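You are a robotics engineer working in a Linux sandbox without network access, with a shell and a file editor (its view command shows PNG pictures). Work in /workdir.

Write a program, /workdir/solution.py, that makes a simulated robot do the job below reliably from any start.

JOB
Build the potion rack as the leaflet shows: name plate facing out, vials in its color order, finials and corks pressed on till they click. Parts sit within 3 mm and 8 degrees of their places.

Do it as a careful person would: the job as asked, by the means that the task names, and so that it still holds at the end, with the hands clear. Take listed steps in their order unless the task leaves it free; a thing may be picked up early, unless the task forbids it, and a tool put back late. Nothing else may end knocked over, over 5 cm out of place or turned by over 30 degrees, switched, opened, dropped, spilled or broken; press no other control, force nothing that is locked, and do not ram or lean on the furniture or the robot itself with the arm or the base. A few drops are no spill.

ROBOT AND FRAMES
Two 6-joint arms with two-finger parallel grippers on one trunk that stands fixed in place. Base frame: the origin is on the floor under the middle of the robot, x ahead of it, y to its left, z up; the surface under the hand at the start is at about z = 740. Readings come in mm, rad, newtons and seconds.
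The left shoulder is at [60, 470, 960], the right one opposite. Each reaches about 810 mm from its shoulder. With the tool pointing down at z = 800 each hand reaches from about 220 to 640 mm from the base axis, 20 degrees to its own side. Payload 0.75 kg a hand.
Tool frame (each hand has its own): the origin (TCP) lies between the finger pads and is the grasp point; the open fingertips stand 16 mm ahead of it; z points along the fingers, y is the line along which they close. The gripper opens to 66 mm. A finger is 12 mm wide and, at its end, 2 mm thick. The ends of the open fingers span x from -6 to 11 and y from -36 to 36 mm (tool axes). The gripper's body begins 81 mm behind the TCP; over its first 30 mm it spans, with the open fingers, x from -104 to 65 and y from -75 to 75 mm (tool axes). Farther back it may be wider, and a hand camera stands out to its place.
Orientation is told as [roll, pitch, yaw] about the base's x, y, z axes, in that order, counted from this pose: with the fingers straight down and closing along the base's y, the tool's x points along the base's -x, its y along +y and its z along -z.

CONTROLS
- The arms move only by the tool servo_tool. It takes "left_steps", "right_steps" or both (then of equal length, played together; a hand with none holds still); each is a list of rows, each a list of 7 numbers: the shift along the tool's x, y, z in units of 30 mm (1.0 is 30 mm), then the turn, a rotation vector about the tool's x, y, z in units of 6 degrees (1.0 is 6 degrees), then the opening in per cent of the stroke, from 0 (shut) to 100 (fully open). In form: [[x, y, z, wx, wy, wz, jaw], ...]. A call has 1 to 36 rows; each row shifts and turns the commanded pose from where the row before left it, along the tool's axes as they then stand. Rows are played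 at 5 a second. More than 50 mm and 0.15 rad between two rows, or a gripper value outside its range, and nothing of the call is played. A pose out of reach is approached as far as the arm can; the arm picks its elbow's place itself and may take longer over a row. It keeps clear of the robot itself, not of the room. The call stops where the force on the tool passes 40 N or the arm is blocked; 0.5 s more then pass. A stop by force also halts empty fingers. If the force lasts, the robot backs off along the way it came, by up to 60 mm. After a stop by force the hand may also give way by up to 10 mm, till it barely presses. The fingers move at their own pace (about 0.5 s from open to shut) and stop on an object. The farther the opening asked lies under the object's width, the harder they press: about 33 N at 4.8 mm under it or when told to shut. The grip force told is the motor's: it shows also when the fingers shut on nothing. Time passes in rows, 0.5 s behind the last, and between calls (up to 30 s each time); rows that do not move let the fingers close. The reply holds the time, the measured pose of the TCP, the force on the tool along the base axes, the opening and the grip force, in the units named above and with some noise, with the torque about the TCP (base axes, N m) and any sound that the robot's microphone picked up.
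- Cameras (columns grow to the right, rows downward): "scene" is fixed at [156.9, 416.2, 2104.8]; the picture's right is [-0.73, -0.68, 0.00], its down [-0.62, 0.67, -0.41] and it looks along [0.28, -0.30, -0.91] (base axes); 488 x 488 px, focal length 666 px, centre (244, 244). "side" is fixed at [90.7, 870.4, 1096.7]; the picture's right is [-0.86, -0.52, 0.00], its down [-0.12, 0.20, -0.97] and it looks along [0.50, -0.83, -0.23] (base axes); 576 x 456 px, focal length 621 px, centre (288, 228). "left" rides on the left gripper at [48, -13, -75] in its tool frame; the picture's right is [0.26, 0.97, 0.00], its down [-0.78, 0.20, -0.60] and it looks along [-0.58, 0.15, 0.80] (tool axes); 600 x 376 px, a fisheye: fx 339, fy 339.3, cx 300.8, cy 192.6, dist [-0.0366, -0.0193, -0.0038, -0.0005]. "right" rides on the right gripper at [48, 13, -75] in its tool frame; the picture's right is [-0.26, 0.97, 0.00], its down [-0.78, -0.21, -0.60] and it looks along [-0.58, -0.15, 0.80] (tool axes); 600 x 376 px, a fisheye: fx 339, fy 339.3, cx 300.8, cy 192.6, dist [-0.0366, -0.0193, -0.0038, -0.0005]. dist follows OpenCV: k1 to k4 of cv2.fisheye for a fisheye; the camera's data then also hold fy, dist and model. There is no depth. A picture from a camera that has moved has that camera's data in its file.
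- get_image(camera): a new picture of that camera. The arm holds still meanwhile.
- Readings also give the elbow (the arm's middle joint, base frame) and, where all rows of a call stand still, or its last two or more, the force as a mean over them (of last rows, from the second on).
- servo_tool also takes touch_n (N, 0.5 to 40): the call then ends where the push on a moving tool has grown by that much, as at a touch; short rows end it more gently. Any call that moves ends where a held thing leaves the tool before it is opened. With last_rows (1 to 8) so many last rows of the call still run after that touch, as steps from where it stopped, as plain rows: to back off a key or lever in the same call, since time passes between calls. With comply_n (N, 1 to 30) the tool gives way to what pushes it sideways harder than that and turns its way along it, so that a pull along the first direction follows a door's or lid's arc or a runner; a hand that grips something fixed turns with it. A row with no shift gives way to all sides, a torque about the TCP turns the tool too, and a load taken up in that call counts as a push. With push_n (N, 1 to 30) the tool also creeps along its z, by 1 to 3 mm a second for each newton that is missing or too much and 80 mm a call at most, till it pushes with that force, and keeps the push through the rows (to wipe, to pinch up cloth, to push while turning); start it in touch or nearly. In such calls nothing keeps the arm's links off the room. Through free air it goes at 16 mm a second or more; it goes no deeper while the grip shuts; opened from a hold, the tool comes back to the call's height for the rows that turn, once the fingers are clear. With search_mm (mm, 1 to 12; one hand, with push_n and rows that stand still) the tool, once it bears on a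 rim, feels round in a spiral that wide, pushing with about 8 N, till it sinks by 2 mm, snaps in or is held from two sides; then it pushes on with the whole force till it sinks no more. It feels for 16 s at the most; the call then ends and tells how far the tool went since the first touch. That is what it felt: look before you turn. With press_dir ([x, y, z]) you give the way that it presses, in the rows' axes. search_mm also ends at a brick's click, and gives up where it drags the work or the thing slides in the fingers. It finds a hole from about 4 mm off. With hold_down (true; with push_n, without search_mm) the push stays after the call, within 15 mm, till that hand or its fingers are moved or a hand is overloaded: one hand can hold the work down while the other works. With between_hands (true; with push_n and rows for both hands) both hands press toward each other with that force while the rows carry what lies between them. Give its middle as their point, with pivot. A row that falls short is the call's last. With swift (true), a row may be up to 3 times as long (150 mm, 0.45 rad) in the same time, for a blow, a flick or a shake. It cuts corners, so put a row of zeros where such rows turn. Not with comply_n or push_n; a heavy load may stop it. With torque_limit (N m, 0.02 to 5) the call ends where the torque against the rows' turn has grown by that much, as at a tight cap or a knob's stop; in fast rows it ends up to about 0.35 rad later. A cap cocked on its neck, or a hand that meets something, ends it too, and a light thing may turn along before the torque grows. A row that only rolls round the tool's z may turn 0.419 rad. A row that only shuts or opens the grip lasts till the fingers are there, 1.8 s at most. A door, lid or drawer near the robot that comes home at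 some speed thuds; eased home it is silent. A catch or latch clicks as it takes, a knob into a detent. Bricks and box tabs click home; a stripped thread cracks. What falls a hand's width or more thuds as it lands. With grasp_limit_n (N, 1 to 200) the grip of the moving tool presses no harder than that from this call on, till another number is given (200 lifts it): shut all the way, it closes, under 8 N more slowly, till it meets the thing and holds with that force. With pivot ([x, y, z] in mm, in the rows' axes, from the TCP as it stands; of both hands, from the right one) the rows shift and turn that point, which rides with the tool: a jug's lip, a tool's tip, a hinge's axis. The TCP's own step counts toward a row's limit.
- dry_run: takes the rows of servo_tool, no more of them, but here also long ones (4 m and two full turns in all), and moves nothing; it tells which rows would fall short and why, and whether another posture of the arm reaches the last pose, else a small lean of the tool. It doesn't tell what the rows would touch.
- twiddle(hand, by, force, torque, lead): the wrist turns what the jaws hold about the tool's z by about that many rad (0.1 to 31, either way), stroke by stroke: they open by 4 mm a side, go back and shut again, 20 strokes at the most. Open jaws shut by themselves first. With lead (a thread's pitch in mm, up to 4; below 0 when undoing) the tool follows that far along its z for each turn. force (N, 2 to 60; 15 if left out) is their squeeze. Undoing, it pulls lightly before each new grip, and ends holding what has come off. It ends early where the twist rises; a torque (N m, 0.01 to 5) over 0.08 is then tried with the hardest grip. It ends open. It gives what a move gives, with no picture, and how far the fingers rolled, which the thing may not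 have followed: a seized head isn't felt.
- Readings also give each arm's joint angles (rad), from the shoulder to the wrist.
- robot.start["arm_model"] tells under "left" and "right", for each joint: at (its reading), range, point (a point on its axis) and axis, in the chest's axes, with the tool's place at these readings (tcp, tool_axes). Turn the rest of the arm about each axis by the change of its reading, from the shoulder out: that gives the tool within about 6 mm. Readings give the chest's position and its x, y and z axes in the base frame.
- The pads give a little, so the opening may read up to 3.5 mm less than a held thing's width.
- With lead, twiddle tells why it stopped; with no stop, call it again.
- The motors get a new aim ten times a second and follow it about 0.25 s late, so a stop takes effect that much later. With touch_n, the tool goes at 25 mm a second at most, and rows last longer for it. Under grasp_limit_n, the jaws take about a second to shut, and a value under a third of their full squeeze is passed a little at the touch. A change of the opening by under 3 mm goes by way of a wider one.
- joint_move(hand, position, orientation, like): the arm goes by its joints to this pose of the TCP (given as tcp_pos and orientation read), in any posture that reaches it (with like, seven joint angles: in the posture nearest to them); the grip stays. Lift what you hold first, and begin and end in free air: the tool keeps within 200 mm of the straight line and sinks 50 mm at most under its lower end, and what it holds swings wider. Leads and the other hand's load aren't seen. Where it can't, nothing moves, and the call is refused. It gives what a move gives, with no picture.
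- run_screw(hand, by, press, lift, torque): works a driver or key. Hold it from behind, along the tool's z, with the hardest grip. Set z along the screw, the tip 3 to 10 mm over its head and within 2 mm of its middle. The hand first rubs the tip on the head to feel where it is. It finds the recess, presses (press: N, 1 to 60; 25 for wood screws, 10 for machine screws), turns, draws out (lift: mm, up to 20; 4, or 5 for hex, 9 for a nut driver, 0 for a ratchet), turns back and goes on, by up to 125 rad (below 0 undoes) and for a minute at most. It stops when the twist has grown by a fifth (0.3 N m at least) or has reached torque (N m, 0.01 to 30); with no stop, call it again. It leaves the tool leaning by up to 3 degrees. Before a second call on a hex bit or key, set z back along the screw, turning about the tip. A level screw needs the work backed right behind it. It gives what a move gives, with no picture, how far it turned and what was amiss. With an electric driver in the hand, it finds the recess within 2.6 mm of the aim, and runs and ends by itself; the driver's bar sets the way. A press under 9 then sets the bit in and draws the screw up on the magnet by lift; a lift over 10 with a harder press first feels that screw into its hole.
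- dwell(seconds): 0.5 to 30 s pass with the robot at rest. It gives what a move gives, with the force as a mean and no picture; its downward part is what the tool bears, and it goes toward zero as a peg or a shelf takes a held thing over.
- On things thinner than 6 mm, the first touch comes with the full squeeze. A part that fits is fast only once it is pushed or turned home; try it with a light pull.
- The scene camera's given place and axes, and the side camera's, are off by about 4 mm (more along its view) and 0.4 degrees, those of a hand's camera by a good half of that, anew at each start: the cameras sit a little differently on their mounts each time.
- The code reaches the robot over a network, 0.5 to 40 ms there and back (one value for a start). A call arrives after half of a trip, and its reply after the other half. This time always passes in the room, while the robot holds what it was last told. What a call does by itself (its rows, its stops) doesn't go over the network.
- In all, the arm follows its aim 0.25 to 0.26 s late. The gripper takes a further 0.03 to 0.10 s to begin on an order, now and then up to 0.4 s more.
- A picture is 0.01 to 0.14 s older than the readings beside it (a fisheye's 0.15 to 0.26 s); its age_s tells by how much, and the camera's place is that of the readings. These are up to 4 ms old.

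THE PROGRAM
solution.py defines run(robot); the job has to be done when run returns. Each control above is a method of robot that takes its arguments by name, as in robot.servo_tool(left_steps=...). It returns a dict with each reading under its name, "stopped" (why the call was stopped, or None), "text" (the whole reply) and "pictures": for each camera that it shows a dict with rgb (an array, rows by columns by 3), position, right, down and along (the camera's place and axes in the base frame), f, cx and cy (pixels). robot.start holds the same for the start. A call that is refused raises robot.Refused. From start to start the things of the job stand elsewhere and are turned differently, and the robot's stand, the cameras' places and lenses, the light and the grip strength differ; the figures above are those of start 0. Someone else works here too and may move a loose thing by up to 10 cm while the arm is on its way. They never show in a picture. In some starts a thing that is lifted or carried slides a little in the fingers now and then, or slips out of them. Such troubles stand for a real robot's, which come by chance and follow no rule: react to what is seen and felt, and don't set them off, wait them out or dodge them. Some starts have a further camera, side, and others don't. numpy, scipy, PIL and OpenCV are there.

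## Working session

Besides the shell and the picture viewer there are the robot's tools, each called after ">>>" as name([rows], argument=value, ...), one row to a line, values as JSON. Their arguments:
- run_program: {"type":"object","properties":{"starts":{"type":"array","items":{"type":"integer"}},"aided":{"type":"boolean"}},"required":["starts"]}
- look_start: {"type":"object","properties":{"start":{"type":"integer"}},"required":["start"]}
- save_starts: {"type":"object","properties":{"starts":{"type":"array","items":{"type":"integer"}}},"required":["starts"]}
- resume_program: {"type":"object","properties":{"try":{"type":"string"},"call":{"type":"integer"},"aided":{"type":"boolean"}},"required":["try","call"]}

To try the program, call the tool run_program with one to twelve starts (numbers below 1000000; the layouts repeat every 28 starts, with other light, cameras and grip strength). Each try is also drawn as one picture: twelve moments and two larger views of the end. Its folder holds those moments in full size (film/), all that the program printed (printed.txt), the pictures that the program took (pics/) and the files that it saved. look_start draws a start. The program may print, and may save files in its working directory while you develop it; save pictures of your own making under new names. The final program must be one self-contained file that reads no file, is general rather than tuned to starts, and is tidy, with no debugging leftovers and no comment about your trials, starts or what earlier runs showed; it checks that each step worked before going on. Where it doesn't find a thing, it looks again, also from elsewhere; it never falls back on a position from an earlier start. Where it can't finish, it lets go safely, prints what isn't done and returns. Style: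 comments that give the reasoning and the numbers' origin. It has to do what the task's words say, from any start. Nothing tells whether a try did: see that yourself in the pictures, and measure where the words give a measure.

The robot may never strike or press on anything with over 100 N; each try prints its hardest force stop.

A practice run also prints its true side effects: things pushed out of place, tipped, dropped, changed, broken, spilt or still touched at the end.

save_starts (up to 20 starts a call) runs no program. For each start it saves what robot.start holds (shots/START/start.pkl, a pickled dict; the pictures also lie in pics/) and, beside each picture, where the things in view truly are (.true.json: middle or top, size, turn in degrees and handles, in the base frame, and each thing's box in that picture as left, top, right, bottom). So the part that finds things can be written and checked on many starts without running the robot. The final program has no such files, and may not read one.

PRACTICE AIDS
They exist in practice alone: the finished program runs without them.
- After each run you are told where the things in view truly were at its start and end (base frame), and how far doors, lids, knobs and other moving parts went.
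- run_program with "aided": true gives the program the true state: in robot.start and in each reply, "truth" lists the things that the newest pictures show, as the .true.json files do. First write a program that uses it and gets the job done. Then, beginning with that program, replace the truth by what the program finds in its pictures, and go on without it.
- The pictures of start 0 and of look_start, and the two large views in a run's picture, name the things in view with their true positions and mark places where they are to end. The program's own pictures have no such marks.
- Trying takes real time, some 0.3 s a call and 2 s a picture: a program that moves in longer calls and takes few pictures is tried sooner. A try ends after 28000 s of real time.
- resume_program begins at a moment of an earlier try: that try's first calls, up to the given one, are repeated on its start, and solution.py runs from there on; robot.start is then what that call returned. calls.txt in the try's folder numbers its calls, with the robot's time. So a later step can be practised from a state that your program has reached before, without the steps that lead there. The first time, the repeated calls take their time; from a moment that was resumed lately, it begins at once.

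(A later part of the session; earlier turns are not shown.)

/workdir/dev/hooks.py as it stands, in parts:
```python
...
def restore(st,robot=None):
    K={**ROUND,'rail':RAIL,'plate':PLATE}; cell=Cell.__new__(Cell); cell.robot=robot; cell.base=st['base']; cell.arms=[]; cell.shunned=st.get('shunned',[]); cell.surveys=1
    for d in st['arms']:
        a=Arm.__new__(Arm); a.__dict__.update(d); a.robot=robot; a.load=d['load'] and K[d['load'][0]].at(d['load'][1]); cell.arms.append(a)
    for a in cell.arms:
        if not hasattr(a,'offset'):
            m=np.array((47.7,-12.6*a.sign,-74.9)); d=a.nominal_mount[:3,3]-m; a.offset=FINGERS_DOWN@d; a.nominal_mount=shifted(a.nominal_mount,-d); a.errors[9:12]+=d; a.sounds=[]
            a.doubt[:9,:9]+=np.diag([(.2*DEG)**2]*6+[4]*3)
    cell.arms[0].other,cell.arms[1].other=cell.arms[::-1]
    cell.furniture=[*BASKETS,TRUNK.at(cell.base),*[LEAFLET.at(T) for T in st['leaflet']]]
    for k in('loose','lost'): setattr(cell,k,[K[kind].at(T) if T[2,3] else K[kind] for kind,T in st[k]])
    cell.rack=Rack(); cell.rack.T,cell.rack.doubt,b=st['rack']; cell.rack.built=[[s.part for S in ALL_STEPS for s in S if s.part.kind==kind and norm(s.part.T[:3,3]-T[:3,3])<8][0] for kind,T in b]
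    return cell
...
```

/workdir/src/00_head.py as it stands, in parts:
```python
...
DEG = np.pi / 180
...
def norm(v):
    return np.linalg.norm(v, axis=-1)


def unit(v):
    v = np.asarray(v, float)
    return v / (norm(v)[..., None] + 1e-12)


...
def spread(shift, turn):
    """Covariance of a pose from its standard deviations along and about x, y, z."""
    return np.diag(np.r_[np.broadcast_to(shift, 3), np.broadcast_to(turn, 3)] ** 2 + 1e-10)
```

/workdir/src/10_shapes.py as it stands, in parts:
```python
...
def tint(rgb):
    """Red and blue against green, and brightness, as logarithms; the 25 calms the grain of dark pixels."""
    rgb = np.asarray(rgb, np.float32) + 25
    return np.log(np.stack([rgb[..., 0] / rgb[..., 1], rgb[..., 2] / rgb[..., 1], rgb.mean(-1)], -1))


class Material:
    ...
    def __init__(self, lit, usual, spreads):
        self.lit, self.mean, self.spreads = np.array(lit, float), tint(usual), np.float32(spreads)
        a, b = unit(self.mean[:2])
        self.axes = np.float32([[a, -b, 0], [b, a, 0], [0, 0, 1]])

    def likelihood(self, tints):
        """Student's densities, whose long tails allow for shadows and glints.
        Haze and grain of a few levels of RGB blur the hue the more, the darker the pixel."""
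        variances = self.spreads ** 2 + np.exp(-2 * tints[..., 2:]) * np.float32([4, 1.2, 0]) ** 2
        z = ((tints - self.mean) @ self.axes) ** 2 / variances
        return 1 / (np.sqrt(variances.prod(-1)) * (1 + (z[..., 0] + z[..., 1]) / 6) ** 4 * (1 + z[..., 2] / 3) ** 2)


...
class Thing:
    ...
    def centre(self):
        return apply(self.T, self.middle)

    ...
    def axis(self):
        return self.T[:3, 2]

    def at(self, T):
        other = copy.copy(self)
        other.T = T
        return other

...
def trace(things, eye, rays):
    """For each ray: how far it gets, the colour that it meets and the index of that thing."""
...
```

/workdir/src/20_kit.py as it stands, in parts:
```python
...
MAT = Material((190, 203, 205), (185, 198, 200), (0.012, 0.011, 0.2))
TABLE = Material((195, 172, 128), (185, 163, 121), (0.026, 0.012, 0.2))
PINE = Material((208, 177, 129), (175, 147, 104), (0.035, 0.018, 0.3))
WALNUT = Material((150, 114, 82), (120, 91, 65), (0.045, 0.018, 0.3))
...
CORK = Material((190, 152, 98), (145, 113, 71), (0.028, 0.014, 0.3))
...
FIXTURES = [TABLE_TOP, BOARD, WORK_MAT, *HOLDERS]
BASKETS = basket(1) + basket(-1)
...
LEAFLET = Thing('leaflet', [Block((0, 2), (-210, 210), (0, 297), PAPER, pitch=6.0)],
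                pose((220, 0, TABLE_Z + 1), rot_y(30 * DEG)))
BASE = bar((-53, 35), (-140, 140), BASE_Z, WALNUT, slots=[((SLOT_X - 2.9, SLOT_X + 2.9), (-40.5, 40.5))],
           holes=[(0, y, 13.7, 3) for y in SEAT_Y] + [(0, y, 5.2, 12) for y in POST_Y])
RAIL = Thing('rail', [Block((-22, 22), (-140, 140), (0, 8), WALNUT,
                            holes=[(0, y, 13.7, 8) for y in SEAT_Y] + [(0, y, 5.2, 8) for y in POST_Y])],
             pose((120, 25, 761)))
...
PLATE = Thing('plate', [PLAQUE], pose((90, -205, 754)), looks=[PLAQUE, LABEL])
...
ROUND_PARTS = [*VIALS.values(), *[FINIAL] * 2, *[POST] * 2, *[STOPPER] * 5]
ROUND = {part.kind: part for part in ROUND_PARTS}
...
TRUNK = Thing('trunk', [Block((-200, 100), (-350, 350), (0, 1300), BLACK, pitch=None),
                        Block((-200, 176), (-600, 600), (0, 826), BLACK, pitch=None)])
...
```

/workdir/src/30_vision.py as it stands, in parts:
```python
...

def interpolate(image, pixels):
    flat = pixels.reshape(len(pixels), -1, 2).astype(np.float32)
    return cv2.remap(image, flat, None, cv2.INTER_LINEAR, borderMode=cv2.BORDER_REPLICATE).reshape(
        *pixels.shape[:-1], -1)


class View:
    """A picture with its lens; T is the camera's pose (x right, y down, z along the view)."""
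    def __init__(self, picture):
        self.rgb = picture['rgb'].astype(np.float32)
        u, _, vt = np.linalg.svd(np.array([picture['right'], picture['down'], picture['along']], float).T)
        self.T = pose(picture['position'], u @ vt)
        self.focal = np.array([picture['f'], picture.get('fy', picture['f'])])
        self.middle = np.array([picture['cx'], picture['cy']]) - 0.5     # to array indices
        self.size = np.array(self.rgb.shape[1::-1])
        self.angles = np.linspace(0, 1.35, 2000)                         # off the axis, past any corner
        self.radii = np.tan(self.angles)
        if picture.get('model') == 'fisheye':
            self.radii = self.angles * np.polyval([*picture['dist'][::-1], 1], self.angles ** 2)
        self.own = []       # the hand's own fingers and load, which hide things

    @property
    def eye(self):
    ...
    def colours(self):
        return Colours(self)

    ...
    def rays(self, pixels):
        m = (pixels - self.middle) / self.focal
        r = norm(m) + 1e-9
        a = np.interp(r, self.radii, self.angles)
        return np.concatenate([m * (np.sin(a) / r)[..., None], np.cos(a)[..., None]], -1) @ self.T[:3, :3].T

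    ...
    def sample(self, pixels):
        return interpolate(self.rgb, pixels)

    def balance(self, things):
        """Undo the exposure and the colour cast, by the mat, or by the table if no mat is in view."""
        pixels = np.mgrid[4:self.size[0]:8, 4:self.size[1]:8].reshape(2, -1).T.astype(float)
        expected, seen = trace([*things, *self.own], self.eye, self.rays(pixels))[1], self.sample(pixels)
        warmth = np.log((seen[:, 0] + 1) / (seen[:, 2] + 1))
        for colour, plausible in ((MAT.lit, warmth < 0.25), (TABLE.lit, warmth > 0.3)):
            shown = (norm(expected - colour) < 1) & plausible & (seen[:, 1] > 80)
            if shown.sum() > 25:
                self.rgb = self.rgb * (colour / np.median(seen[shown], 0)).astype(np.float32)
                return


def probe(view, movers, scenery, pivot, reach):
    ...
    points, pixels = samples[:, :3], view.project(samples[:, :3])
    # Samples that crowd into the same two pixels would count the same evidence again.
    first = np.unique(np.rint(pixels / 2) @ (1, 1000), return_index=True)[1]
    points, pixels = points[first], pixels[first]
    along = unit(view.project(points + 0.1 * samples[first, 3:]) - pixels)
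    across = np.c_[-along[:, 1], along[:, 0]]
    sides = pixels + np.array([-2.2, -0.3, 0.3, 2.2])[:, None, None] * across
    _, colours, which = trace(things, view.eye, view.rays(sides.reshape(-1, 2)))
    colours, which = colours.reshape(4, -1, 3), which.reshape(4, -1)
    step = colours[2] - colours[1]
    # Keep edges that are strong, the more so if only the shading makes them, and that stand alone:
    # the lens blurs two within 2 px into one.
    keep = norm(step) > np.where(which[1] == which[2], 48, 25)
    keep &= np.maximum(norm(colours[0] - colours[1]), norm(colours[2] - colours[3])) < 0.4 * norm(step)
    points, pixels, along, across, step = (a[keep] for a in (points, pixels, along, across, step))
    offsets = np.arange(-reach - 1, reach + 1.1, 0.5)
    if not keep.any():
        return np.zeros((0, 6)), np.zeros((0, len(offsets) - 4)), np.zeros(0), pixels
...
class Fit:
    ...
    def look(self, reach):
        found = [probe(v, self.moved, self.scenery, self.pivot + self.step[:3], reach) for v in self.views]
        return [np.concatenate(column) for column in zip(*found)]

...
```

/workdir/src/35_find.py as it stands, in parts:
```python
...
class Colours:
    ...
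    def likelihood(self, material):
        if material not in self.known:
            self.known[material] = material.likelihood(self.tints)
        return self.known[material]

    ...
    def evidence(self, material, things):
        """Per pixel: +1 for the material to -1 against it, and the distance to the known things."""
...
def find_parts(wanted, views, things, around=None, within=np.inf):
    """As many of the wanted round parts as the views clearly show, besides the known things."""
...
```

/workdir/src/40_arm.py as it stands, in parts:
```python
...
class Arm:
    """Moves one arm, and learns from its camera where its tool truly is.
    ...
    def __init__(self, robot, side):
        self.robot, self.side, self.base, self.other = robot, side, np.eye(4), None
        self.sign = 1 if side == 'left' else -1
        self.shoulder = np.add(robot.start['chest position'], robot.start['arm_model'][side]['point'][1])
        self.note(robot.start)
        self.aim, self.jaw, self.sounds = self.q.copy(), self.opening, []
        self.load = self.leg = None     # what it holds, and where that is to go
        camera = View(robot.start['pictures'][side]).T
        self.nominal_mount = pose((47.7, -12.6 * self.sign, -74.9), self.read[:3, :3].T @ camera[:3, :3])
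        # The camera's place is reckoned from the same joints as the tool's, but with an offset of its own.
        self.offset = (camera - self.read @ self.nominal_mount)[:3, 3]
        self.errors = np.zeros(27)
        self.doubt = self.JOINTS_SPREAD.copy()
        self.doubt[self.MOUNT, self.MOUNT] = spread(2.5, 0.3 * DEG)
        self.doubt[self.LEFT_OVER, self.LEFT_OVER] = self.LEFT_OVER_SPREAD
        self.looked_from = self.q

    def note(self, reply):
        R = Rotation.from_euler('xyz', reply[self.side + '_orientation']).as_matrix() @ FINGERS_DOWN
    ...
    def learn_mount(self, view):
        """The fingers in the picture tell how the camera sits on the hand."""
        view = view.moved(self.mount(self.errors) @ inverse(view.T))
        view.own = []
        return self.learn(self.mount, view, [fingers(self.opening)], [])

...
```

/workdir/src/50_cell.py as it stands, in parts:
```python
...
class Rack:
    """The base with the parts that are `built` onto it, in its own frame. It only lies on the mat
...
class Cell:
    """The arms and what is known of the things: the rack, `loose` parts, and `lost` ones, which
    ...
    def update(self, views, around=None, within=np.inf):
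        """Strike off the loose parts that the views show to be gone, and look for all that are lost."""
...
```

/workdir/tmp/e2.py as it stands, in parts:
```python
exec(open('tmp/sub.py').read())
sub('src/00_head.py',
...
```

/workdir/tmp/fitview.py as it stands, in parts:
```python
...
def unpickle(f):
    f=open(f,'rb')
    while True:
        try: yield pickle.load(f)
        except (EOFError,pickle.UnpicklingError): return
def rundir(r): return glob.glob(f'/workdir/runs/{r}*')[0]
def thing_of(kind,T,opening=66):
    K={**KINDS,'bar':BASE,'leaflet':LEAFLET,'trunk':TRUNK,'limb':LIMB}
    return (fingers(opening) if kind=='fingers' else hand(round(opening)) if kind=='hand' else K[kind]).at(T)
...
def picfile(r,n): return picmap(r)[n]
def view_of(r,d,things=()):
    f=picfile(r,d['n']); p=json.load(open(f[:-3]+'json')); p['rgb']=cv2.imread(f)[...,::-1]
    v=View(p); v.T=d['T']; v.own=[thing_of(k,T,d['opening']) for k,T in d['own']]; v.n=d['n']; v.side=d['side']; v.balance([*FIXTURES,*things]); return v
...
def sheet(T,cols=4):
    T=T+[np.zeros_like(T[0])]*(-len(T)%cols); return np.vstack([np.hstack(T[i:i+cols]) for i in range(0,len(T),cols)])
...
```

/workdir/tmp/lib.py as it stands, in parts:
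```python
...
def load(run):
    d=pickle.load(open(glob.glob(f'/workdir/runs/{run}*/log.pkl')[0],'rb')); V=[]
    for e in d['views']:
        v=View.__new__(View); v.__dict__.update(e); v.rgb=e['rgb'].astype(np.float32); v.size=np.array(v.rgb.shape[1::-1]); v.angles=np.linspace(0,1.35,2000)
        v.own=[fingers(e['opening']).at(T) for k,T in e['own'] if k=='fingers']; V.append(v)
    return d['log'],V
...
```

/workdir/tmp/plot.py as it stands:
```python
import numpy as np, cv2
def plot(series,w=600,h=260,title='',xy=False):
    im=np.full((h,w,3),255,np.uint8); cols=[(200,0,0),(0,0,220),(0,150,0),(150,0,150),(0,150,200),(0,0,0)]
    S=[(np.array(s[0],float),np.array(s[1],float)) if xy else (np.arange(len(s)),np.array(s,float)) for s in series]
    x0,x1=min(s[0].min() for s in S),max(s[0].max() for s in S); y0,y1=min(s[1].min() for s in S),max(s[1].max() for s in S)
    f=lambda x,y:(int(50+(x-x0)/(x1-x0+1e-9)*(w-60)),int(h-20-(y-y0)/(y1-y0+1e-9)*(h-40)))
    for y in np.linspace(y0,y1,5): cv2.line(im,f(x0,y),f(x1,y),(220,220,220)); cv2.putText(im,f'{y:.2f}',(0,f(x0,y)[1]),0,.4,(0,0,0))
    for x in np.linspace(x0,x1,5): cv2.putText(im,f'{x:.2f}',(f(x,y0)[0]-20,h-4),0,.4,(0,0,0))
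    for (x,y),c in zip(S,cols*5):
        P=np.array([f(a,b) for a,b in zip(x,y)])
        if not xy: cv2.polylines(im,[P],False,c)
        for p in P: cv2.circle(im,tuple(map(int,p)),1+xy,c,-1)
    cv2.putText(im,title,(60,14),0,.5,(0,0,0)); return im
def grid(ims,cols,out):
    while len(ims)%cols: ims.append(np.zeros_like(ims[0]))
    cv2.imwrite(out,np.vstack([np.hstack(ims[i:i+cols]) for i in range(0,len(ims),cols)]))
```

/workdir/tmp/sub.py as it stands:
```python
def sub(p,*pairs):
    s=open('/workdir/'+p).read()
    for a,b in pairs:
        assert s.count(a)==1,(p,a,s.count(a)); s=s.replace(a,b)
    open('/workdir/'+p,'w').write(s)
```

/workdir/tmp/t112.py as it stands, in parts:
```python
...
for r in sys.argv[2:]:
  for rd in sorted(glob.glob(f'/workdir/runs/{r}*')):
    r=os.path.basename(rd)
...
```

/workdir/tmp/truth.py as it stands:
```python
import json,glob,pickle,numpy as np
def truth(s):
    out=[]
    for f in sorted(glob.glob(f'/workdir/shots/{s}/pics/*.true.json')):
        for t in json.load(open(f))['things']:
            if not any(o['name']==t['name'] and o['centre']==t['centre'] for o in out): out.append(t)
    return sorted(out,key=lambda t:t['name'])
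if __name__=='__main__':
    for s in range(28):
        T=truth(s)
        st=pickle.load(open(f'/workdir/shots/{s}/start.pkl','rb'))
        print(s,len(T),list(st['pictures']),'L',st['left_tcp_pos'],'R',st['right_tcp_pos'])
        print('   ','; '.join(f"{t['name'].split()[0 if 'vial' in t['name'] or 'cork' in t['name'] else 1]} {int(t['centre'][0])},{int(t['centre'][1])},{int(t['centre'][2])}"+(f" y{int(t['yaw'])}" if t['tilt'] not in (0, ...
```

```bash
cd /workdir && cat > tmp/t120.py <<'E'
exec(open('/workdir/tmp/fitview.py').read().split("if __name__")[0])
def truth_world(r,n,name):
    st=list(unpickle(rundir(r)+'/states.pkl'))[0]; out={}
    for e in unpickle(rundir(r)+'/calls.pkl'):
        if e['n']>n: break
        for t in e['r'].get('truth',[]):
            if name in t['name']: out[tuple(np.round(np.array(t['centre'])/8))]=t
    return st,list(out.values())
def survey_views(r,first=0,count=14):
    st=list(unpickle(rundir(r)+'/states.pkl'))[0]
    D=[d for d in unpickle(rundir(r)+'/views.pkl') if d['n']>first][:count]
    things=[*FIXTURES,BASE,*BASKETS,TRUNK.at(st['base']),*[LEAFLET.at(T) for T in st['leaflet']],RAIL,PLATE]
    return [view_of(r,d,things[len(FIXTURES):]) for d in D],things,st
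if __name__=='__main__':
    r=sys.argv[1]; V,things,st=survey_views(r,int(sys.argv[2]))
    T=[]
    for k in map(int,sys.argv[3:]):
        v=V[k]; ev=v.colours.evidence(CORK,things)[...,0]
        e=np.dstack([np.clip(-ev,0,1)*120,np.clip(ev,0,1)*255,0*ev]).astype(np.uint8)
        T+=[np.clip(v.rgb[...,::-1],0,255).astype(np.uint8),cv2.resize(e,(600,376),interpolation=0)]
    cv2.imwrite('/workdir/tmp/a.png',sheet(T,2))
E
OMP_NUM_THREADS=1 timeout 200 python3 tmp/t120.py 026_start147 0 8 9 11
```

```text
(no output)
```

View /workdir/tmp/a.png

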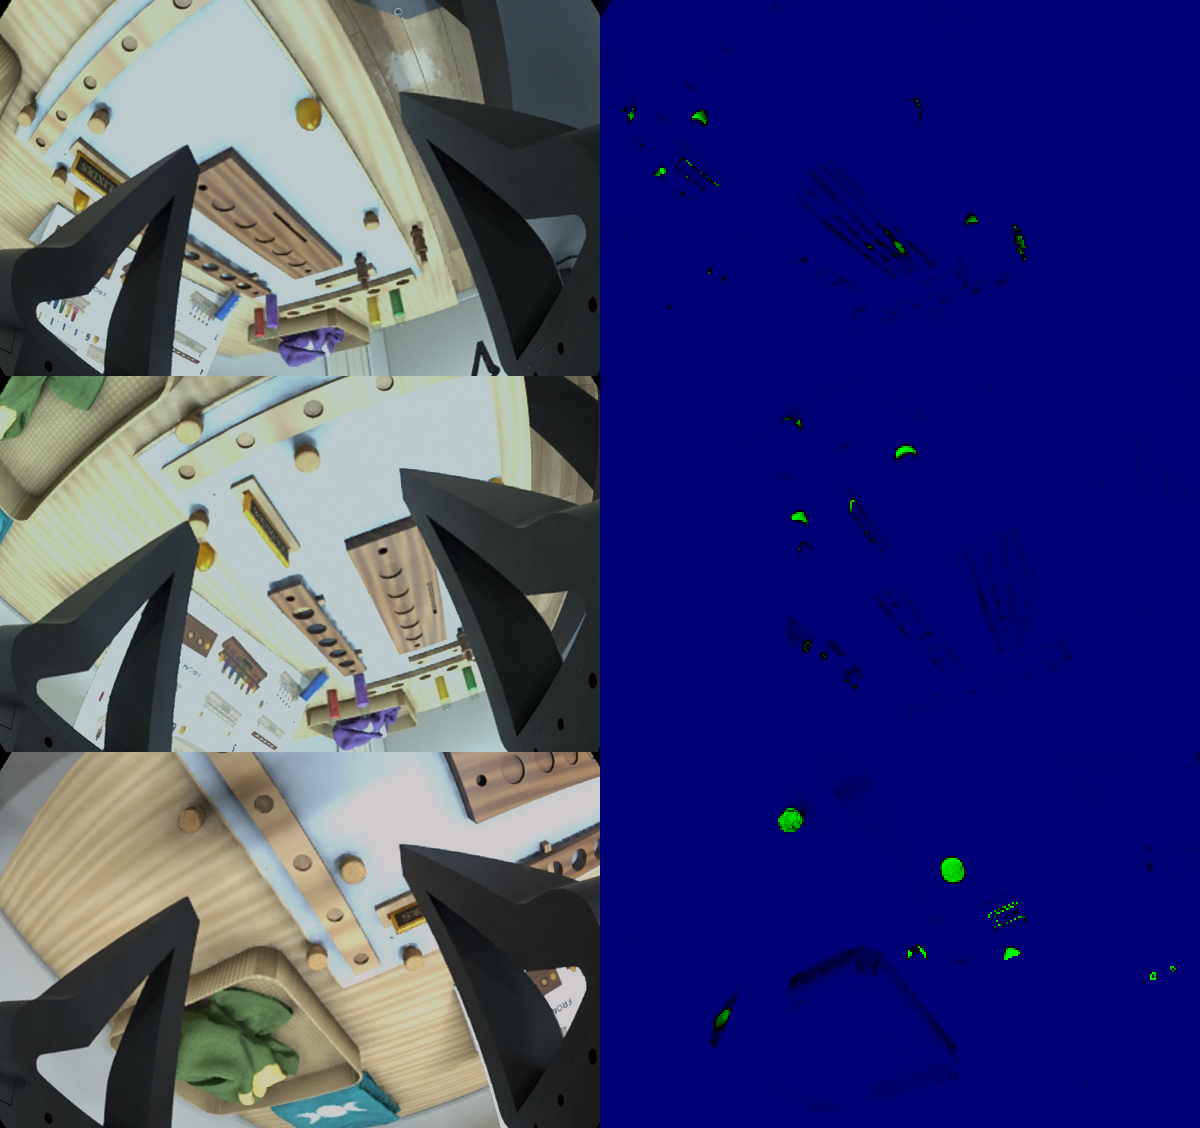

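```bash
cd /workdir && cat > tmp/t121.py <<'E'
exec(open('/workdir/tmp/t120.py').read().split("if __name__=='__main__':\n    r=")[0])
def raw_view(r,d):
    f=picfile(r,d['n']); p=json.load(open(f[:-3]+'json')); p['rgb']=cv2.imread(f)[...,::-1]
    v=View(p); v.T=d['T']; v.own=[thing_of(k,T,d['opening']) for k,T in d['own']]; v.n=d['n']; v.side=d['side']; return v
def medians(v,things):
    pixels = np.mgrid[4:v.size[0]:8, 4:v.size[1]:8].reshape(2, -1).T.astype(float)
    expected, seen = trace([*things, *v.own], v.eye, v.rays(pixels))[1], v.sample(pixels); o={}
    for name,m in dict(mat=MAT,table=TABLE,pine=PINE,walnut=WALNUT).items():
        s=norm(expected-m.lit)<1
        o[name]=(s.sum(),np.median(seen[s],0) if s.sum()>5 else np.zeros(3),(seen[s].max(1)>=250).mean() if s.sum() else 0)
    return o
if __name__=='__main__':
  for r in sys.argv[1:]:
    st=list(unpickle(rundir(r)+'/states.pkl'))[0]
    things=[*FIXTURES,BASE,*BASKETS,TRUNK.at(st['base']),*[LEAFLET.at(T) for T in st['leaflet']],RAIL,PLATE]
    print(r)
    for d in list(unpickle(rundir(r)+'/views.pkl'))[7:14]:
        o=medians(raw_view(r,d),things)
        print(' ',d['n'],d['side'][0],*['%s %d %s %.2f'%(k,n,m.astype(int).tolist(),c) for k,(n,m,c) in o.items()],sep=' | ')
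E
OMP_NUM_THREADS=1 timeout 200 python3 tmp/t121.py 026_start147 026_start160 026_start141
```

```text
026_start147
  | 25 | r | mat 702 [230, 255, 255] 0.86 | table 750 [232, 217, 177] 0.18 | pine 44 [232, 221, 176] 0.25 | walnut 214 [185, 155, 129] 0.12
  | 28 | r | mat 729 [254, 255, 255] 0.91 | table 487 [253, 240, 197] 0.61 | pine 129 [254, 242, 198] 0.71 | walnut 120 [191, 157, 128] 0.01
  | 31 | r | mat 692 [255, 255, 255] 0.92 | table 499 [255, 254, 212] 0.76 | pine 170 [255, 254, 221] 0.88 | walnut 140 [220, 186, 156] 0.06
  | 34 | r | mat 363 [254, 255, 255] 0.91 | table 660 [254, 245, 204] 0.65 | pine 96 [255, 253, 212] 0.81 | walnut 80 [211, 185, 163] 0.03
  | 37 | r | mat 543 [233, 254, 254] 0.73 | table 976 [222, 207, 168] 0.13 | pine 153 [222, 201, 161] 0.17 | walnut 85 [186, 162, 135] 0.00
  | 40 | r | mat 373 [253, 255, 255] 0.89 | table 808 [249, 234, 195] 0.48 | pine 74 [249, 234, 192] 0.50 | walnut 65 [186, 155, 126] 0.00
  | 43 | r | mat 200 [241, 255, 255] 0.85 | table 966 [242, 227, 185] 0.35 | pine 95 [254, 235, 193] 0.65 | walnut 0 [0, 0, 0] 0.00
026_start160
  | 25 | r | mat 778 [254, 255, 255] 0.87 | table 769 [254, 229, 179] 0.63 | pine 61 [226, 189, 144] 0.41 | walnut 203 [208, 165, 132] 0.03
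  | 28 | r | mat 762 [230, 244, 254] 0.65 | table 484 [219, 191, 148] 0.01 | pine 134 [232, 197, 154] 0.07 | walnut 125 [169, 129, 98] 0.00
  | 31 | r | mat 730 [254, 255, 255] 0.87 | table 519 [253, 223, 173] 0.61 | pine 161 [254, 223, 179] 0.61 | walnut 149 [197, 156, 125] 0.00
  | 34 | r | mat 368 [238, 251, 254] 0.73 | table 678 [229, 200, 159] 0.04 | pine 90 [238, 208, 163] 0.19 | walnut 80 [188, 151, 121] 0.00
  | 37 | r | mat 556 [236, 250, 254] 0.63 | table 976 [215, 186, 145] 0.04 | pine 154 [216, 182, 140] 0.10 | walnut 87 [189, 150, 119] 0.00
  | 40 | r | mat 370 [252, 255, 255] 0.84 | table 819 [248, 217, 173] 0.46 | pine 68 [253, 221, 175] 0.60 | walnut 64 [189, 147, 112] 0.00
  | 43 | r | mat 198 [237, 251, 255] 0.74 | table 959 [233, 203, 159] 0.13 | pine 95 [246, 213, 168] 0.35 | walnut 0 [0, 0, 0] 0.00
026_start141
  | 25 | r | mat 646 [212, 212, 203] 0.00 | table 779 [218, 177, 123] 0.00 | pine 70 [212, 178, 132] 0.00 | walnut 211 [167, 121, 84] 0.00
  | 28 | r | mat 753 [203, 204, 196] 0.00 | table 508 [198, 161, 111] 0.00 | pine 140 [208, 169, 118] 0.00 | walnut 118 [149, 105, 70] 0.00
  | 31 | r | mat 691 [230, 230, 220] 0.00 | table 526 [230, 187, 128] 0.11 | pine 189 [233, 187, 135] 0.10 | walnut 135 [171, 127, 90] 0.00
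  | 34 | r | mat 371 [217, 216, 207] 0.00 | table 669 [212, 173, 123] 0.00 | pine 100 [218, 175, 126] 0.00 | walnut 82 [162, 121, 89] 0.00
  | 37 | r | mat 548 [195, 195, 186] 0.00 | table 987 [180, 147, 100] 0.00 | pine 147 [180, 143, 96] 0.00 | walnut 86 [160, 117, 83] 0.00
  | 40 | r | mat 363 [230, 230, 221] 0.00 | table 816 [228, 186, 132] 0.02 | pine 66 [227, 182, 128] 0.00 | walnut 61 [166, 118, 81] 0.00
  | 43 | r | mat 202 [203, 202, 194] 0.00 | table 960 [199, 162, 112] 0.00 | pine 90 [208, 168, 116] 0.00 | walnut 0 [0, 0, 0] 0.00
```

```bash
cd /workdir && cat > tmp/t122.py <<'E'
exec(open('/workdir/tmp/t121.py').read().split("if __name__=='__main__':\n  for r")[0])
import os
for rd in sorted(glob.glob('/workdir/runs/02[0-36]*')):
    r=os.path.basename(rd)
    if not os.path.exists(rd+'/states.pkl'): continue
    st=list(unpickle(rd+'/states.pkl'))[0]
    things=[*FIXTURES,BASE,*BASKETS,RAIL,PLATE]; D=list(unpickle(rd+'/views.pkl'))[:14]
    c=[medians(raw_view(r,d),things)['mat'][2] for d in D]
    lost=[k for k,T in st['lost']]
    if max(np.mean(c[:7]),np.mean(c[7:]))>.15 or lost: print(r[:3],r[9:],'%.2f %.2f'%(np.mean(c[:7]),np.mean(c[7:])),lost)
E
OMP_NUM_THREADS=1 timeout 500 python3 tmp/t122.py; grep -n "truth" dev/hooks.py | cut -c1-330; python3 - <<'E'
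exec(open('/workdir/tmp/fitview.py').read().split("if __name__")[0])
e=next(unpickle('/workdir/runs/026_start147/calls.pkl')); print([t for t in e['r']['truth']][:3])
E
```

```text
020 74 0.40 0.00 []
020 77 0.07 0.33 []
020 83 0.50 0.01 []
021 92 0.09 0.39 []
021 94 0.35 0.06 []
022 117 0.37 0.01 []
022 118 0.15 0.00 []
022 134 0.00 0.43 []
023 132 0.27 0.02 []
026 141 0.16 0.00 []
026 147 0.00 0.87 ['cork', 'cork', 'cork', 'cork']
026 160 0.08 0.76 ['cork']
026 166 0.16 0.00 []
6:    def __init__(s,robot,n=0): s.r=robot; s.start=robot.start; s.Refused=robot.Refused; s.n=n; s.real=0; s.t=0; s.truth=robot.start.get('truth')
11:            if r.get('truth'): s.truth=r['truth']
33:    if a[0] in('is','left','confirm','gripped','set') and F['spy'].truth and F.get('kind'):
36:            t=min([t for t in F['spy'].truth if p.kind in t['name']] or F['spy'].truth,key=lambda t:norm(np.array(t['centre'])-F['O']-p.centre)); s+=' | est-true %s tilt %d'%(fmt(p.centre-np.array(t['centre'])+F['O']),t['tilt'])
[{'name': 'name plate', 'centre': [570.0, -170.0, 771.0], 'size': [80.0, 5.0, 34.0], 'yaw': -90.0, 'tilt': 0, 'foot_top_z': [754.0, 788.0]}, {'name': 'rack rail', 'centre': [600.0, 60.0, 765.0], 'size': [280.0, 44.0, 8.0], 'yaw': -90.0, 'tilt': 0, 'foot_top_z': [761.0, 769.0]}, {'name': 'turned post', 'centre': [401.0, 185.0, 784.0], 'size': [20.0, 20.0, 66.0], 'yaw': 92.0, 'tilt': 0, 'foot_top_z': [751.0, 817.0]}]
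```

```bash
cd /workdir && cp -r src src_bak7 && cat tmp/lib.py | head -12; grep -n "balance\|likelihood\|\.tints" src/*.py | cut -c1-140; cat > tmp/t123.py <<'E'
import os,sys
exec(open('/workdir/tmp/t121.py').read().split("if __name__=='__main__':\n  for r")[0])
def truths(r,st):
    out=[]; O=None
    for e in unpickle(rundir(r)+'/calls.pkl'):
        if e['n']>st['n']: break
        new=[]
        for t in e['r'].get('truth',[]):
            if 'rail' in t['name'] and O is None: O=np.array(t['centre'])-(120,25,t['centre'][2])
            if not any(u['name']==t['name'] and norm(np.subtract(u['centre'],t['centre']))<8 for u in out): new.append(t)
        out+=new
    return [(k,np.array(t['centre'])-O,t['tilt']) for t in out for k in ROUND if k in t['name']]
def bench(r,gl=1,gr=1,kinds=None):
    st=list(unpickle(rundir(r)+'/states.pkl'))[0]; tr=truths(r,st)
    things=[*FIXTURES,BASE,*BASKETS,TRUNK.at(st['base']),*[LEAFLET.at(T) for T in st['leaflet']],RAIL,PLATE]
    V=[]; G={}
    for d in list(unpickle(rundir(r)+'/views.pkl'))[:14]:
        v=raw_view(r,d); g=gl if v.side=='left' else gr
        v.rgb=np.minimum(v.rgb*np.float32(g),255)
        if v.side in G: v.balance(things,G[v.side])
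        else: v.balance(things)
        if hasattr(v,'gains'): G[v.side]=v.gains
        V.append(v)
    if kinds: things+=[ROUND[k].at(T) for k,T in st['loose'] if k in ROUND and k not in kinds]
    found=find_parts([p for p in ROUND_PARTS if not kinds or p.kind in kinds],V,things); o=[]; E=[]
    for k,c,tilt in tr:
        if kinds and k not in kinds: continue
        f=[p for p in found if p.kind==k and norm(p.centre-c)<15]
        if not f: o.append('MISS %s %s'%(k,c.astype(int).tolist())); continue
        p=f[0]; found.remove(p); e=norm(p.centre-c); t=np.degrees(np.arccos(np.clip(p.axis[2],-1,1))); E.append(e)
        if (e>3 and tilt<45) or e>6 or abs(t-tilt)>20 and not (k=='cork' and 55<t<100 and 55<tilt<100): o.append('%s e%.1f t%d/%d %s'%(k,e,t,tilt,c.astype(int).tolist()))
    o+=['FALSE %s %s'%(p.kind,p.centre.astype(int).tolist()) for p in found]
    print(r[:3],r[9:],gl,gr,'med %.1f'%np.median(E or [0]),*o,sep=' | ',flush=True)
if __name__=='__main__':
    gl,gr=map(float,sys.argv[1:3]); kinds=None if sys.argv[3]=='all' else sys.argv[3].split(',')
    for r in sys.argv[4:]: bench(os.path.basename(rundir(r)),gl,gr,kinds)
E
time OMP_NUM_THREADS=1 timeout 500 python3 tmp/t123.py 1 1 all 026_start147 026_start160
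```

```text
import glob,pickle,sys,time,json
for _f in sorted(glob.glob('/workdir/src/*.py')): exec(compile(open(_f).read(),_f,'exec'))
np.set_printoptions(precision=2,suppress=True,linewidth=200)
sys.path.append('/workdir/tmp')
from plot import plot,grid
from truth import truth
def start(s): return pickle.load(open(f'/workdir/shots/{s}/start.pkl','rb'))
def origin(s): r=[t for t in truth(s%28) if t['name']=='rack rail'][0]['centre']; return np.array([r[0]-120,r[1]-25,0.])
def read_pose(r,h): return pose(r[h+'_tcp_pos'],Rotation.from_euler('xyz',r[h+'_orientation']).as_matrix()@np.diag([-1.,1,-1]))
def draw(v,fits=(),sc=1,box=None,gamma=1,text=None):
    x0,y0,x1,y1=box or (0,0,*v.size)
    M=np.array([[sc,0,(0.5-x0)*sc-.5],[0,sc,(0.5-y0)*sc-.5]],np.float32)
src/10_shapes.py:22:    def likelihood(self, tints):
src/30_vision.py:61:    def balance(self, things):
src/30_vision.py:241:    view.balance([*FIXTURES, BASE])
src/35_find.py:11:        self.tints = tint(cv2.resize(view.rgb, None, fx=0.5, fy=0.5, interpolation=cv2.INTER_AREA))
src/35_find.py:12:        self.rays = view.rays(np.indices(self.tints.shape[:2])[::-1].reshape(2, -1).T * 2 + 0.5).astype(np.float32)
src/35_find.py:15:    def likelihood(self, material):
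src/35_find.py:17:            self.known[material] = material.likelihood(self.tints)
src/35_find.py:36:        depth, dark, which = layers.reshape(3, *self.tints.shape[:2])
src/35_find.py:40:        known = sum(cv2.dilate(where, np.ones((3, 3))) * self.likelihood(m) for m, where in shown.items())
src/35_find.py:41:        other = sum(0.15 * self.likelihood(m) for m in (CLUTTER, *POTIONS.values()) if m is not material)
src/35_find.py:42:        own = self.likelihood(material)
src/40_arm.py:204:        view.balance([*FIXTURES, *rack.things, *scenery])
src/50_cell.py:222:            scene.balance(self.things())
026 | 147 | 1.0 | 1.0 | med 1.1 | finial e4.5 t0/0 [-141, -140, 766] | MISS cork [-77, -348, 752] | MISS cork [146, -241, 763] | MISS cork [27, -255, 763] | MISS cork [95, -325, 763]
026 | 160 | 1.0 | 1.0 | med 1.3 | finial e6.2 t0/0 [-191, -102, 755] | finial e3.2 t0/0 [-142, -206, 766] | cork e5.1 t0/0 [-131, -147, 763] | cork e4.0 t145/0 [140, -322, 763] | MISS cork [177, -140, 752] | cork e4.0 t66/0 [215, -257, 752]
real	0m26.456s
user	0m25.959s
sys	0m0.483s
```

```bash
cd /workdir && cat > tmp/e3.py <<'E'
exec(open('tmp/sub.py').read())
sub('src/10_shapes.py',
('''        self.lit, self.mean, self.spreads = np.array(lit, float), tint(usual), np.float32(spreads)
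        a, b = unit(self.mean[:2])
''','''        self.lit, self.usual, self.spreads = np.array(lit, float), np.float32(usual), np.float32(spreads)
        a, b = unit(tint(usual)[:2])
'''),
('''    def likelihood(self, tints):
        """Student's densities, whose long tails allow for shadows and glints.
        Haze and grain of a few levels of RGB blur the hue the more, the darker the pixel."""
''','''    def likelihood(self, rgb, burnt):
        """Student's densities, whose long tails allow for shadows and glints.
        Haze and grain of a few levels of RGB blur the hue the more, the darker the pixel.
        A `burnt` channel may truly be brighter: as bright as suits this material, up to a fifth over `lit`."""
        suiting = np.minimum((rgb / self.usual).max(-1, keepdims=True) * self.usual, 1.2 * self.lit)
        tints = tint(np.maximum(rgb, suiting * burnt))
'''),
('z = ((tints - self.mean) @ self.axes)','z = ((tints - tint(self.usual)) @ self.axes)'))
sub('src/30_vision.py',
('''        self.own = []       # the hand's own fingers and load, which hide things
''','''        self.own = []       # the hand's own fingers and load, which hide things
        self.gains = np.ones(3)
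'''),
('''    def balance(self, things):
        """Undo the exposure and the colour cast, by the mat, or by the table if no mat is in view."""
''','''    def balance(self, things, gains=np.ones(3)):
        """Undo the exposure and the colour cast by the mat. If that is burnt out or not in view, the
        darker grain of the table has to do, or else the `gains` of the camera's last picture."""
'''),
('''        for colour, plausible in ((MAT.lit, warmth < 0.25), (TABLE.lit, warmth > 0.3)):
            shown = (norm(expected - colour) < 1) & plausible & (seen[:, 1] > 80)
            if shown.sum() > 25:
                self.rgb = self.rgb * (colour / np.median(seen[shown], 0)).astype(np.float32)
                return
''','''        mat, table = (seen[(norm(expected - material.lit) < 1) & plausible & (seen[:, 1] > 80)]
                      for material, plausible in ((MAT, warmth < 0.25), (TABLE, warmth > 0.15)))
        grain = table[table.max(1) < BURNT]
        if len(mat) > 25 and np.median(mat, 0).max() < BURNT:
            gains = MAT.lit / np.median(mat, 0)
        elif len(grain) > 25:       # the table's blue never burns out, so it tells how much darker the grain is
            gains = TABLE.lit / np.median(grain, 0) * np.median(grain[:, 2]) / np.median(table[:, 2])
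        self.gains, self.rgb = gains, self.rgb * np.float32(gains)
'''),
('''def interpolate(image, pixels):''','''BURNT = 250     # from this value on, a channel of a pixel may truly be any brighter


def interpolate(image, pixels):'''),
('''    colours, which = colours.reshape(4, -1, 3), which.reshape(4, -1)
''','''    colours, which = np.minimum(colours, 255 * view.gains).reshape(4, -1, 3), which.reshape(4, -1)
'''))
sub('src/35_find.py',
('''        self.tints = tint(cv2.resize(view.rgb, None, fx=0.5, fy=0.5, interpolation=cv2.INTER_AREA))
        self.rays = view.rays(np.indices(self.tints.shape[:2])''','''        self.rgb = cv2.resize(view.rgb, None, fx=0.5, fy=0.5, interpolation=cv2.INTER_AREA)
        self.burnt = self.rgb > BURNT * view.gains
        self.rays = view.rays(np.indices(self.rgb.shape[:2])'''),
('material.likelihood(self.tints)','material.likelihood(self.rgb, self.burnt)'),
('layers.reshape(3, *self.tints.shape[:2])','layers.reshape(3, *self.rgb.shape[:2])'))
sub('src/40_arm.py',
('''        view.balance([*FIXTURES, *rack.things, *scenery])
''','''        view.balance([*FIXTURES, *rack.things, *scenery], self.gains)
        self.gains = view.gains
'''),
('''        self.looked_from = self.q

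''','''        self.looked_from, self.gains = self.q, np.ones(3)

'''))
sub('dev/hooks.py',("        if not hasattr(a,'offset'):","        if not hasattr(a,'gains'): a.gains=np.ones(3)\n        if not hasattr(a,'offset'):"))
E
python3 tmp/e3.py;  time OMP_NUM_THREADS=1 timeout 500 python3 tmp/t123.py 1 1 all 026_start147 026_start160; OMP_NUM_THREADS=1 timeout 200 python3 tmp/t120.py 026_start147 0 8 9 11
```

```text
026 | 147 | 1.0 | 1.0 | med 1.1 | finial e4.5 t0/0 [-141, -140, 766] | cork e5.0 t59/0 [146, -241, 763]
026 | 160 | 1.0 | 1.0 | med 1.3 | finial e6.3 t0/0 [-191, -102, 755] | finial e3.2 t0/0 [-142, -206, 766] | cork e5.0 t0/0 [-131, -147, 763] | cork e5.2 t146/0 [140, -322, 763] | cork e2.6 t80/0 [177, -140, 752] | cork e4.4 t79/0 [215, -257, 752]
real	0m28.201s
user	0m27.761s
sys	0m0.430s
```

View /workdir/tmp/a.png

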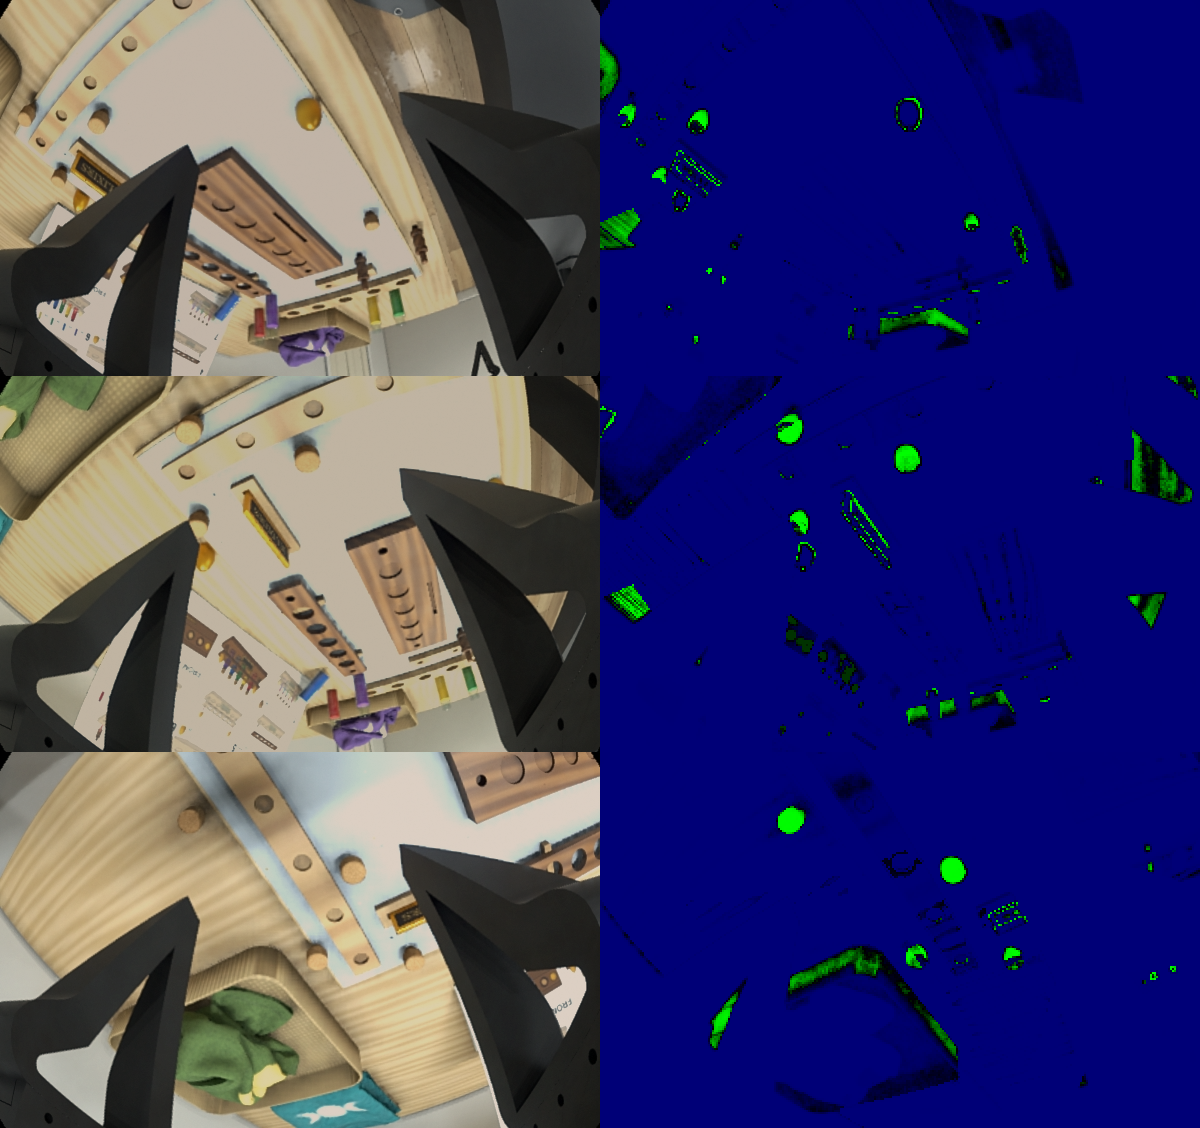

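```bash
cd /workdir && for s in 147 160 141; do awk '$1<=46' runs/026_start$s/log.txt | grep -E 'look|RESTART' | cut -c1-130; echo; done; python3 - <<'E'
exec(open('/workdir/tmp/fitview.py').read().split("if __name__")[0])
for s in (147,160,141):
    print(s,[(d['n'],round(d['share'],2),d['count'],round(d['rshare'],2),d['rcount']) for d in list(unpickle(f'/workdir/runs/026_start{s}/views.pkl'))[7:14]])
E
```

```text
   4     6   look left board 0.65 n 283 rack 0.99 n 227 [7.8 8.6 2.9 | -1.2 5.0 -1.2] slid [2.3 0.1 -0.0]
   7    11   look left board 0.83 n 583 rack 0.97 n 280 [-1.3 2.8 -1.2 | -0.3 -0.2 -0.5] slid [-1.6 -0.1 -0.0]
  10    14   look left board 0.89 n 548 rack 1.00 n 202 [0.8 -1.0 -3.2 | 0.3 0.1 -0.0] slid [-0.3 0.1 -0.0]
  19    29   look left board 0.92 n 552 rack 0.99 n 228 [1.2 0.1 -2.3 | -0.0 0.1 -0.1] slid [0.1 -0.0 -0.0]
  25    39   RESTART right 1 0.26 49 0.71 154 [-4.0 -3.5 -0.7 | -0.1 -0.1 0.9]
  25    39   look right board 0.77 n 276 rack 0.71 n 154 [1.3 16.2 -9.9 | -0.1 1.6 -1.5] slid [-5.2 -0.6 -0.0]
  28    43   RESTART right 9 0.60 423 0.82 513 [-4.1 13.4 -0.5 | -2.9 0.3 -0.3]
  28    43   RESTART right 1 0.29 84 0.96 267 [2.6 1.2 0.2 | -0.0 0.1 -1.0]
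  28    43   look right board 0.82 n 513 rack 0.96 n 267 [3.9 -10.3 2.6 | 2.9 -0.4 0.3] slid [7.6 -2.3 -0.0]
  31    48   look right board 0.82 n 486 rack 0.86 n 178 [-5.5 -1.5 3.6 | -0.2 0.6 -0.3] slid [-1.2 0.9 -0.0]

   4     6   look left board 0.86 n 357 rack 1.00 n 214 [4.8 -2.1 2.1 | -1.8 -0.6 2.5] slid [-0.3 -0.0 0.0]
   7    11   look left board 0.87 n 627 rack 1.00 n 290 [2.6 0.5 1.6 | -0.2 0.4 0.0] slid [0.1 0.1 -0.0]
  25    38   RESTART right 1 0.49 83 0.69 129 [0.3 -4.8 -0.4 | -0.3 0.0 0.4]
  25    38   look right board 0.83 n 337 rack 0.69 n 129 [7.2 7.1 -8.6 | 1.8 -0.5 -3.5] slid [-0.5 -4.9 -0.0]
  28    43   look right board 0.82 n 587 rack 1.00 n 270 [3.0 -0.5 3.0 | 1.3 0.8 0.6] slid [2.1 1.6 -0.0]
  31    47   look right board 0.89 n 488 rack 1.00 n 197 [-1.1 9.5 3.3 | -0.4 0.5 -0.4] slid [-0.6 1.0 -0.0]

   4     7   look left board 0.87 n 366 rack 1.00 n 211 [3.3 -2.3 2.0 | 1.9 0.2 -0.4] slid [-0.3 -0.1 -0.0]
  25    40   look right board 0.90 n 314 rack 1.00 n 188 [-3.3 -9.5 6.4 | 1.0 1.7 0.9] slid [-0.1 -0.0 -0.0]
  28    44   look right board 0.85 n 629 rack 1.00 n 277 [0.3 -2.1 1.7 | 0.2 0.1 0.1] slid [0.0 -0.1 -0.0]
  31    48   look right board 0.93 n 556 rack 1.00 n 207 [0.0 -3.4 -2.6 | -0.2 0.1 -0.1] slid [-0.0 -0.1 -0.0]

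147 [(25, 0.77, 276, 0.71, 154), (28, 0.82, 513, 0.96, 267), (31, 0.82, 486, 0.86, 178), (34, 0.88, 441, 0.98, 166), (37, 0.83, 158, 1.0, 89), (40, 0.85, 395, 1.0, 225), (43, 0.86, 285, 0.0, 0)]
160 [(25, 0.83, 337, 0.69, 129), (28, 0.82, 587, 1.0, 270), (31, 0.89, 488, 1.0, 197), (34, 0.94, 455, 0.98, 169), (37, 0.81, 155, 1.0, 92), (40, 0.9, 406, 1.0, 218), (43, 0.93, 284, 0.0, 0)]
141 [(25, 0.9, 314, 1.0, 188), (28, 0.85, 629, 1.0, 277), (31, 0.93, 556, 1.0, 207), (34, 0.92, 452, 1.0, 169), (37, 0.92, 169, 1.0, 90), (40, 0.84, 369, 1.0, 229), (43, 0.93, 279, 0.0, 0)]
```

>>> save_starts(starts=[147,160])

```text
shots/147: start.pkl, pics/000_scene.true.json, pics/000_right.true.json, pics/000_left.true.json, pics/000_side.true.json
shots/160: start.pkl, pics/000_scene.true.json, pics/000_right.true.json, pics/000_left.true.json, pics/000_side.true.json
```

```bash
cd /workdir && cat > tmp/t124.py <<'E'
import os,sys
exec(open('/workdir/tmp/t123.py').read().split("def bench")[0])
LOG=[]
def note(*a,fit=None): LOG.append(a)
class Fake:
    def __init__(s,r,gains): s.r=r; s.C={e['n']:e for e in itertools.takewhile(lambda e:e['n']<60,unpickle(rundir(r)+'/calls.pkl'))}; s.g=gains
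    def dwell(s,**k): return s.C[s.n-1]['r']
    def get_image(s,camera):
        f=picfile(s.r,s.n); p=json.load(open(f[:-3]+'json')); p['rgb']=np.minimum(cv2.imread(f)[...,::-1]*s.g[camera],255); return {'pictures':{camera:p}}
def replay(r,gl=1,gr=1):
    st=list(unpickle(rundir(r)+'/states.pkl'))[0]; rob=Fake(r,dict(left=gl,right=gr))
    cell=Cell.__new__(Cell); cell.robot=rob; cell.base=st['base']; cell.arms=[]
    for d in st['arms']:
        a=Arm.__new__(Arm); a.__dict__.update(d); a.robot=rob; a.gains=np.ones(3); a.errors=np.zeros(27); a.doubt=a.JOINTS_SPREAD.copy()
        a.doubt[a.MOUNT,a.MOUNT]=spread(2.5,.3*DEG); a.doubt[a.LEFT_OVER,a.LEFT_OVER]=a.LEFT_OVER_SPREAD; a.looked_from=a.q+3; cell.arms.append(a)
    cell.arms[0].other,cell.arms[1].other=cell.arms[::-1]
    cell.furniture=[*BASKETS,TRUNK.at(cell.base)]; cell.rack,cell.loose,cell.lost=Rack(),[RAIL,PLATE],list(ROUND_PARTS); V=[]
    for k,d in enumerate(list(unpickle(rundir(r)+'/views.pkl'))[:14]):
        arm=cell.arms[k//7]; rob.n=d['n']; v=cell.look(arm); V.append(v); v.side=arm.side; v.rack=cell.rack.T
        if k%7<3: arm.learn_mount(v)
    cell.furniture+=[LEAFLET.at(T) for T in st['leaflet']]
    return cell,V,st
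def judge(found,tr,kinds=None):
    o=[]; E=[]; found=list(found)
    for k,c,tilt in tr:
        if kinds and k not in kinds: continue
        f=[p for p in found if p.kind==k and norm(p.centre-c)<15]
        if not f: o.append('MISS %s %s'%(k,c.astype(int).tolist())); continue
        p=f[0]; found.remove(p); e=norm(p.centre-c); t=np.degrees(np.arccos(np.clip(p.axis[2],-1,1))); E.append(e)
        if (e>3 and tilt<45) or e>6 or abs(t-tilt)>20 and not (k=='cork' and 55<t<100 and 55<tilt<100): o.append('%s e%.1f t%d/%d %s'%(k,e,t,tilt,c.astype(int).tolist()))
    return ['med %.1f'%np.median(E or [0])]+o+['FALSE %s %s'%(p.kind,p.centre.astype(int).tolist()) for p in found]
if __name__=='__main__':
    gl,gr=map(float,sys.argv[1:3])
    for r in sys.argv[3:]:
      for rd in sorted(glob.glob(f'/workdir/runs/{r}*')):
        r=os.path.basename(rd); cell,V,st=replay(r,gl,gr)
        bad=['v%d %.2f/%.2f'%(k,v.fits[0].share,v.fits[1].share) for k,v in enumerate(V) if v.fits[0].share<.75 or v.fits[1].count>30 and v.fits[1].share<.85 or norm(v.rack[:3,3])>1.5]
        print(r[:3],r[9:],*bad,*judge(find_parts(ROUND_PARTS,V,cell.things()),truths(r,st)),sep=' | ',flush=True)
E
time OMP_NUM_THREADS=1 timeout 500 python3 tmp/t124.py 1 1 026_start147 026_start160 026_start141
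```

```text
026 | 147 | v0 0.65/0.99 | med 0.7 | cork e3.4 t153/0 [95, -325, 763]
026 | 160 | v7 0.84/0.89 | v8 0.81/0.94 | v9 0.92/0.85 | med 0.6 | cork e3.6 t150/0 [215, -257, 752]
026 | 141 | med 0.5
real	0m49.013s
user	0m48.754s
sys	0m0.260s
```

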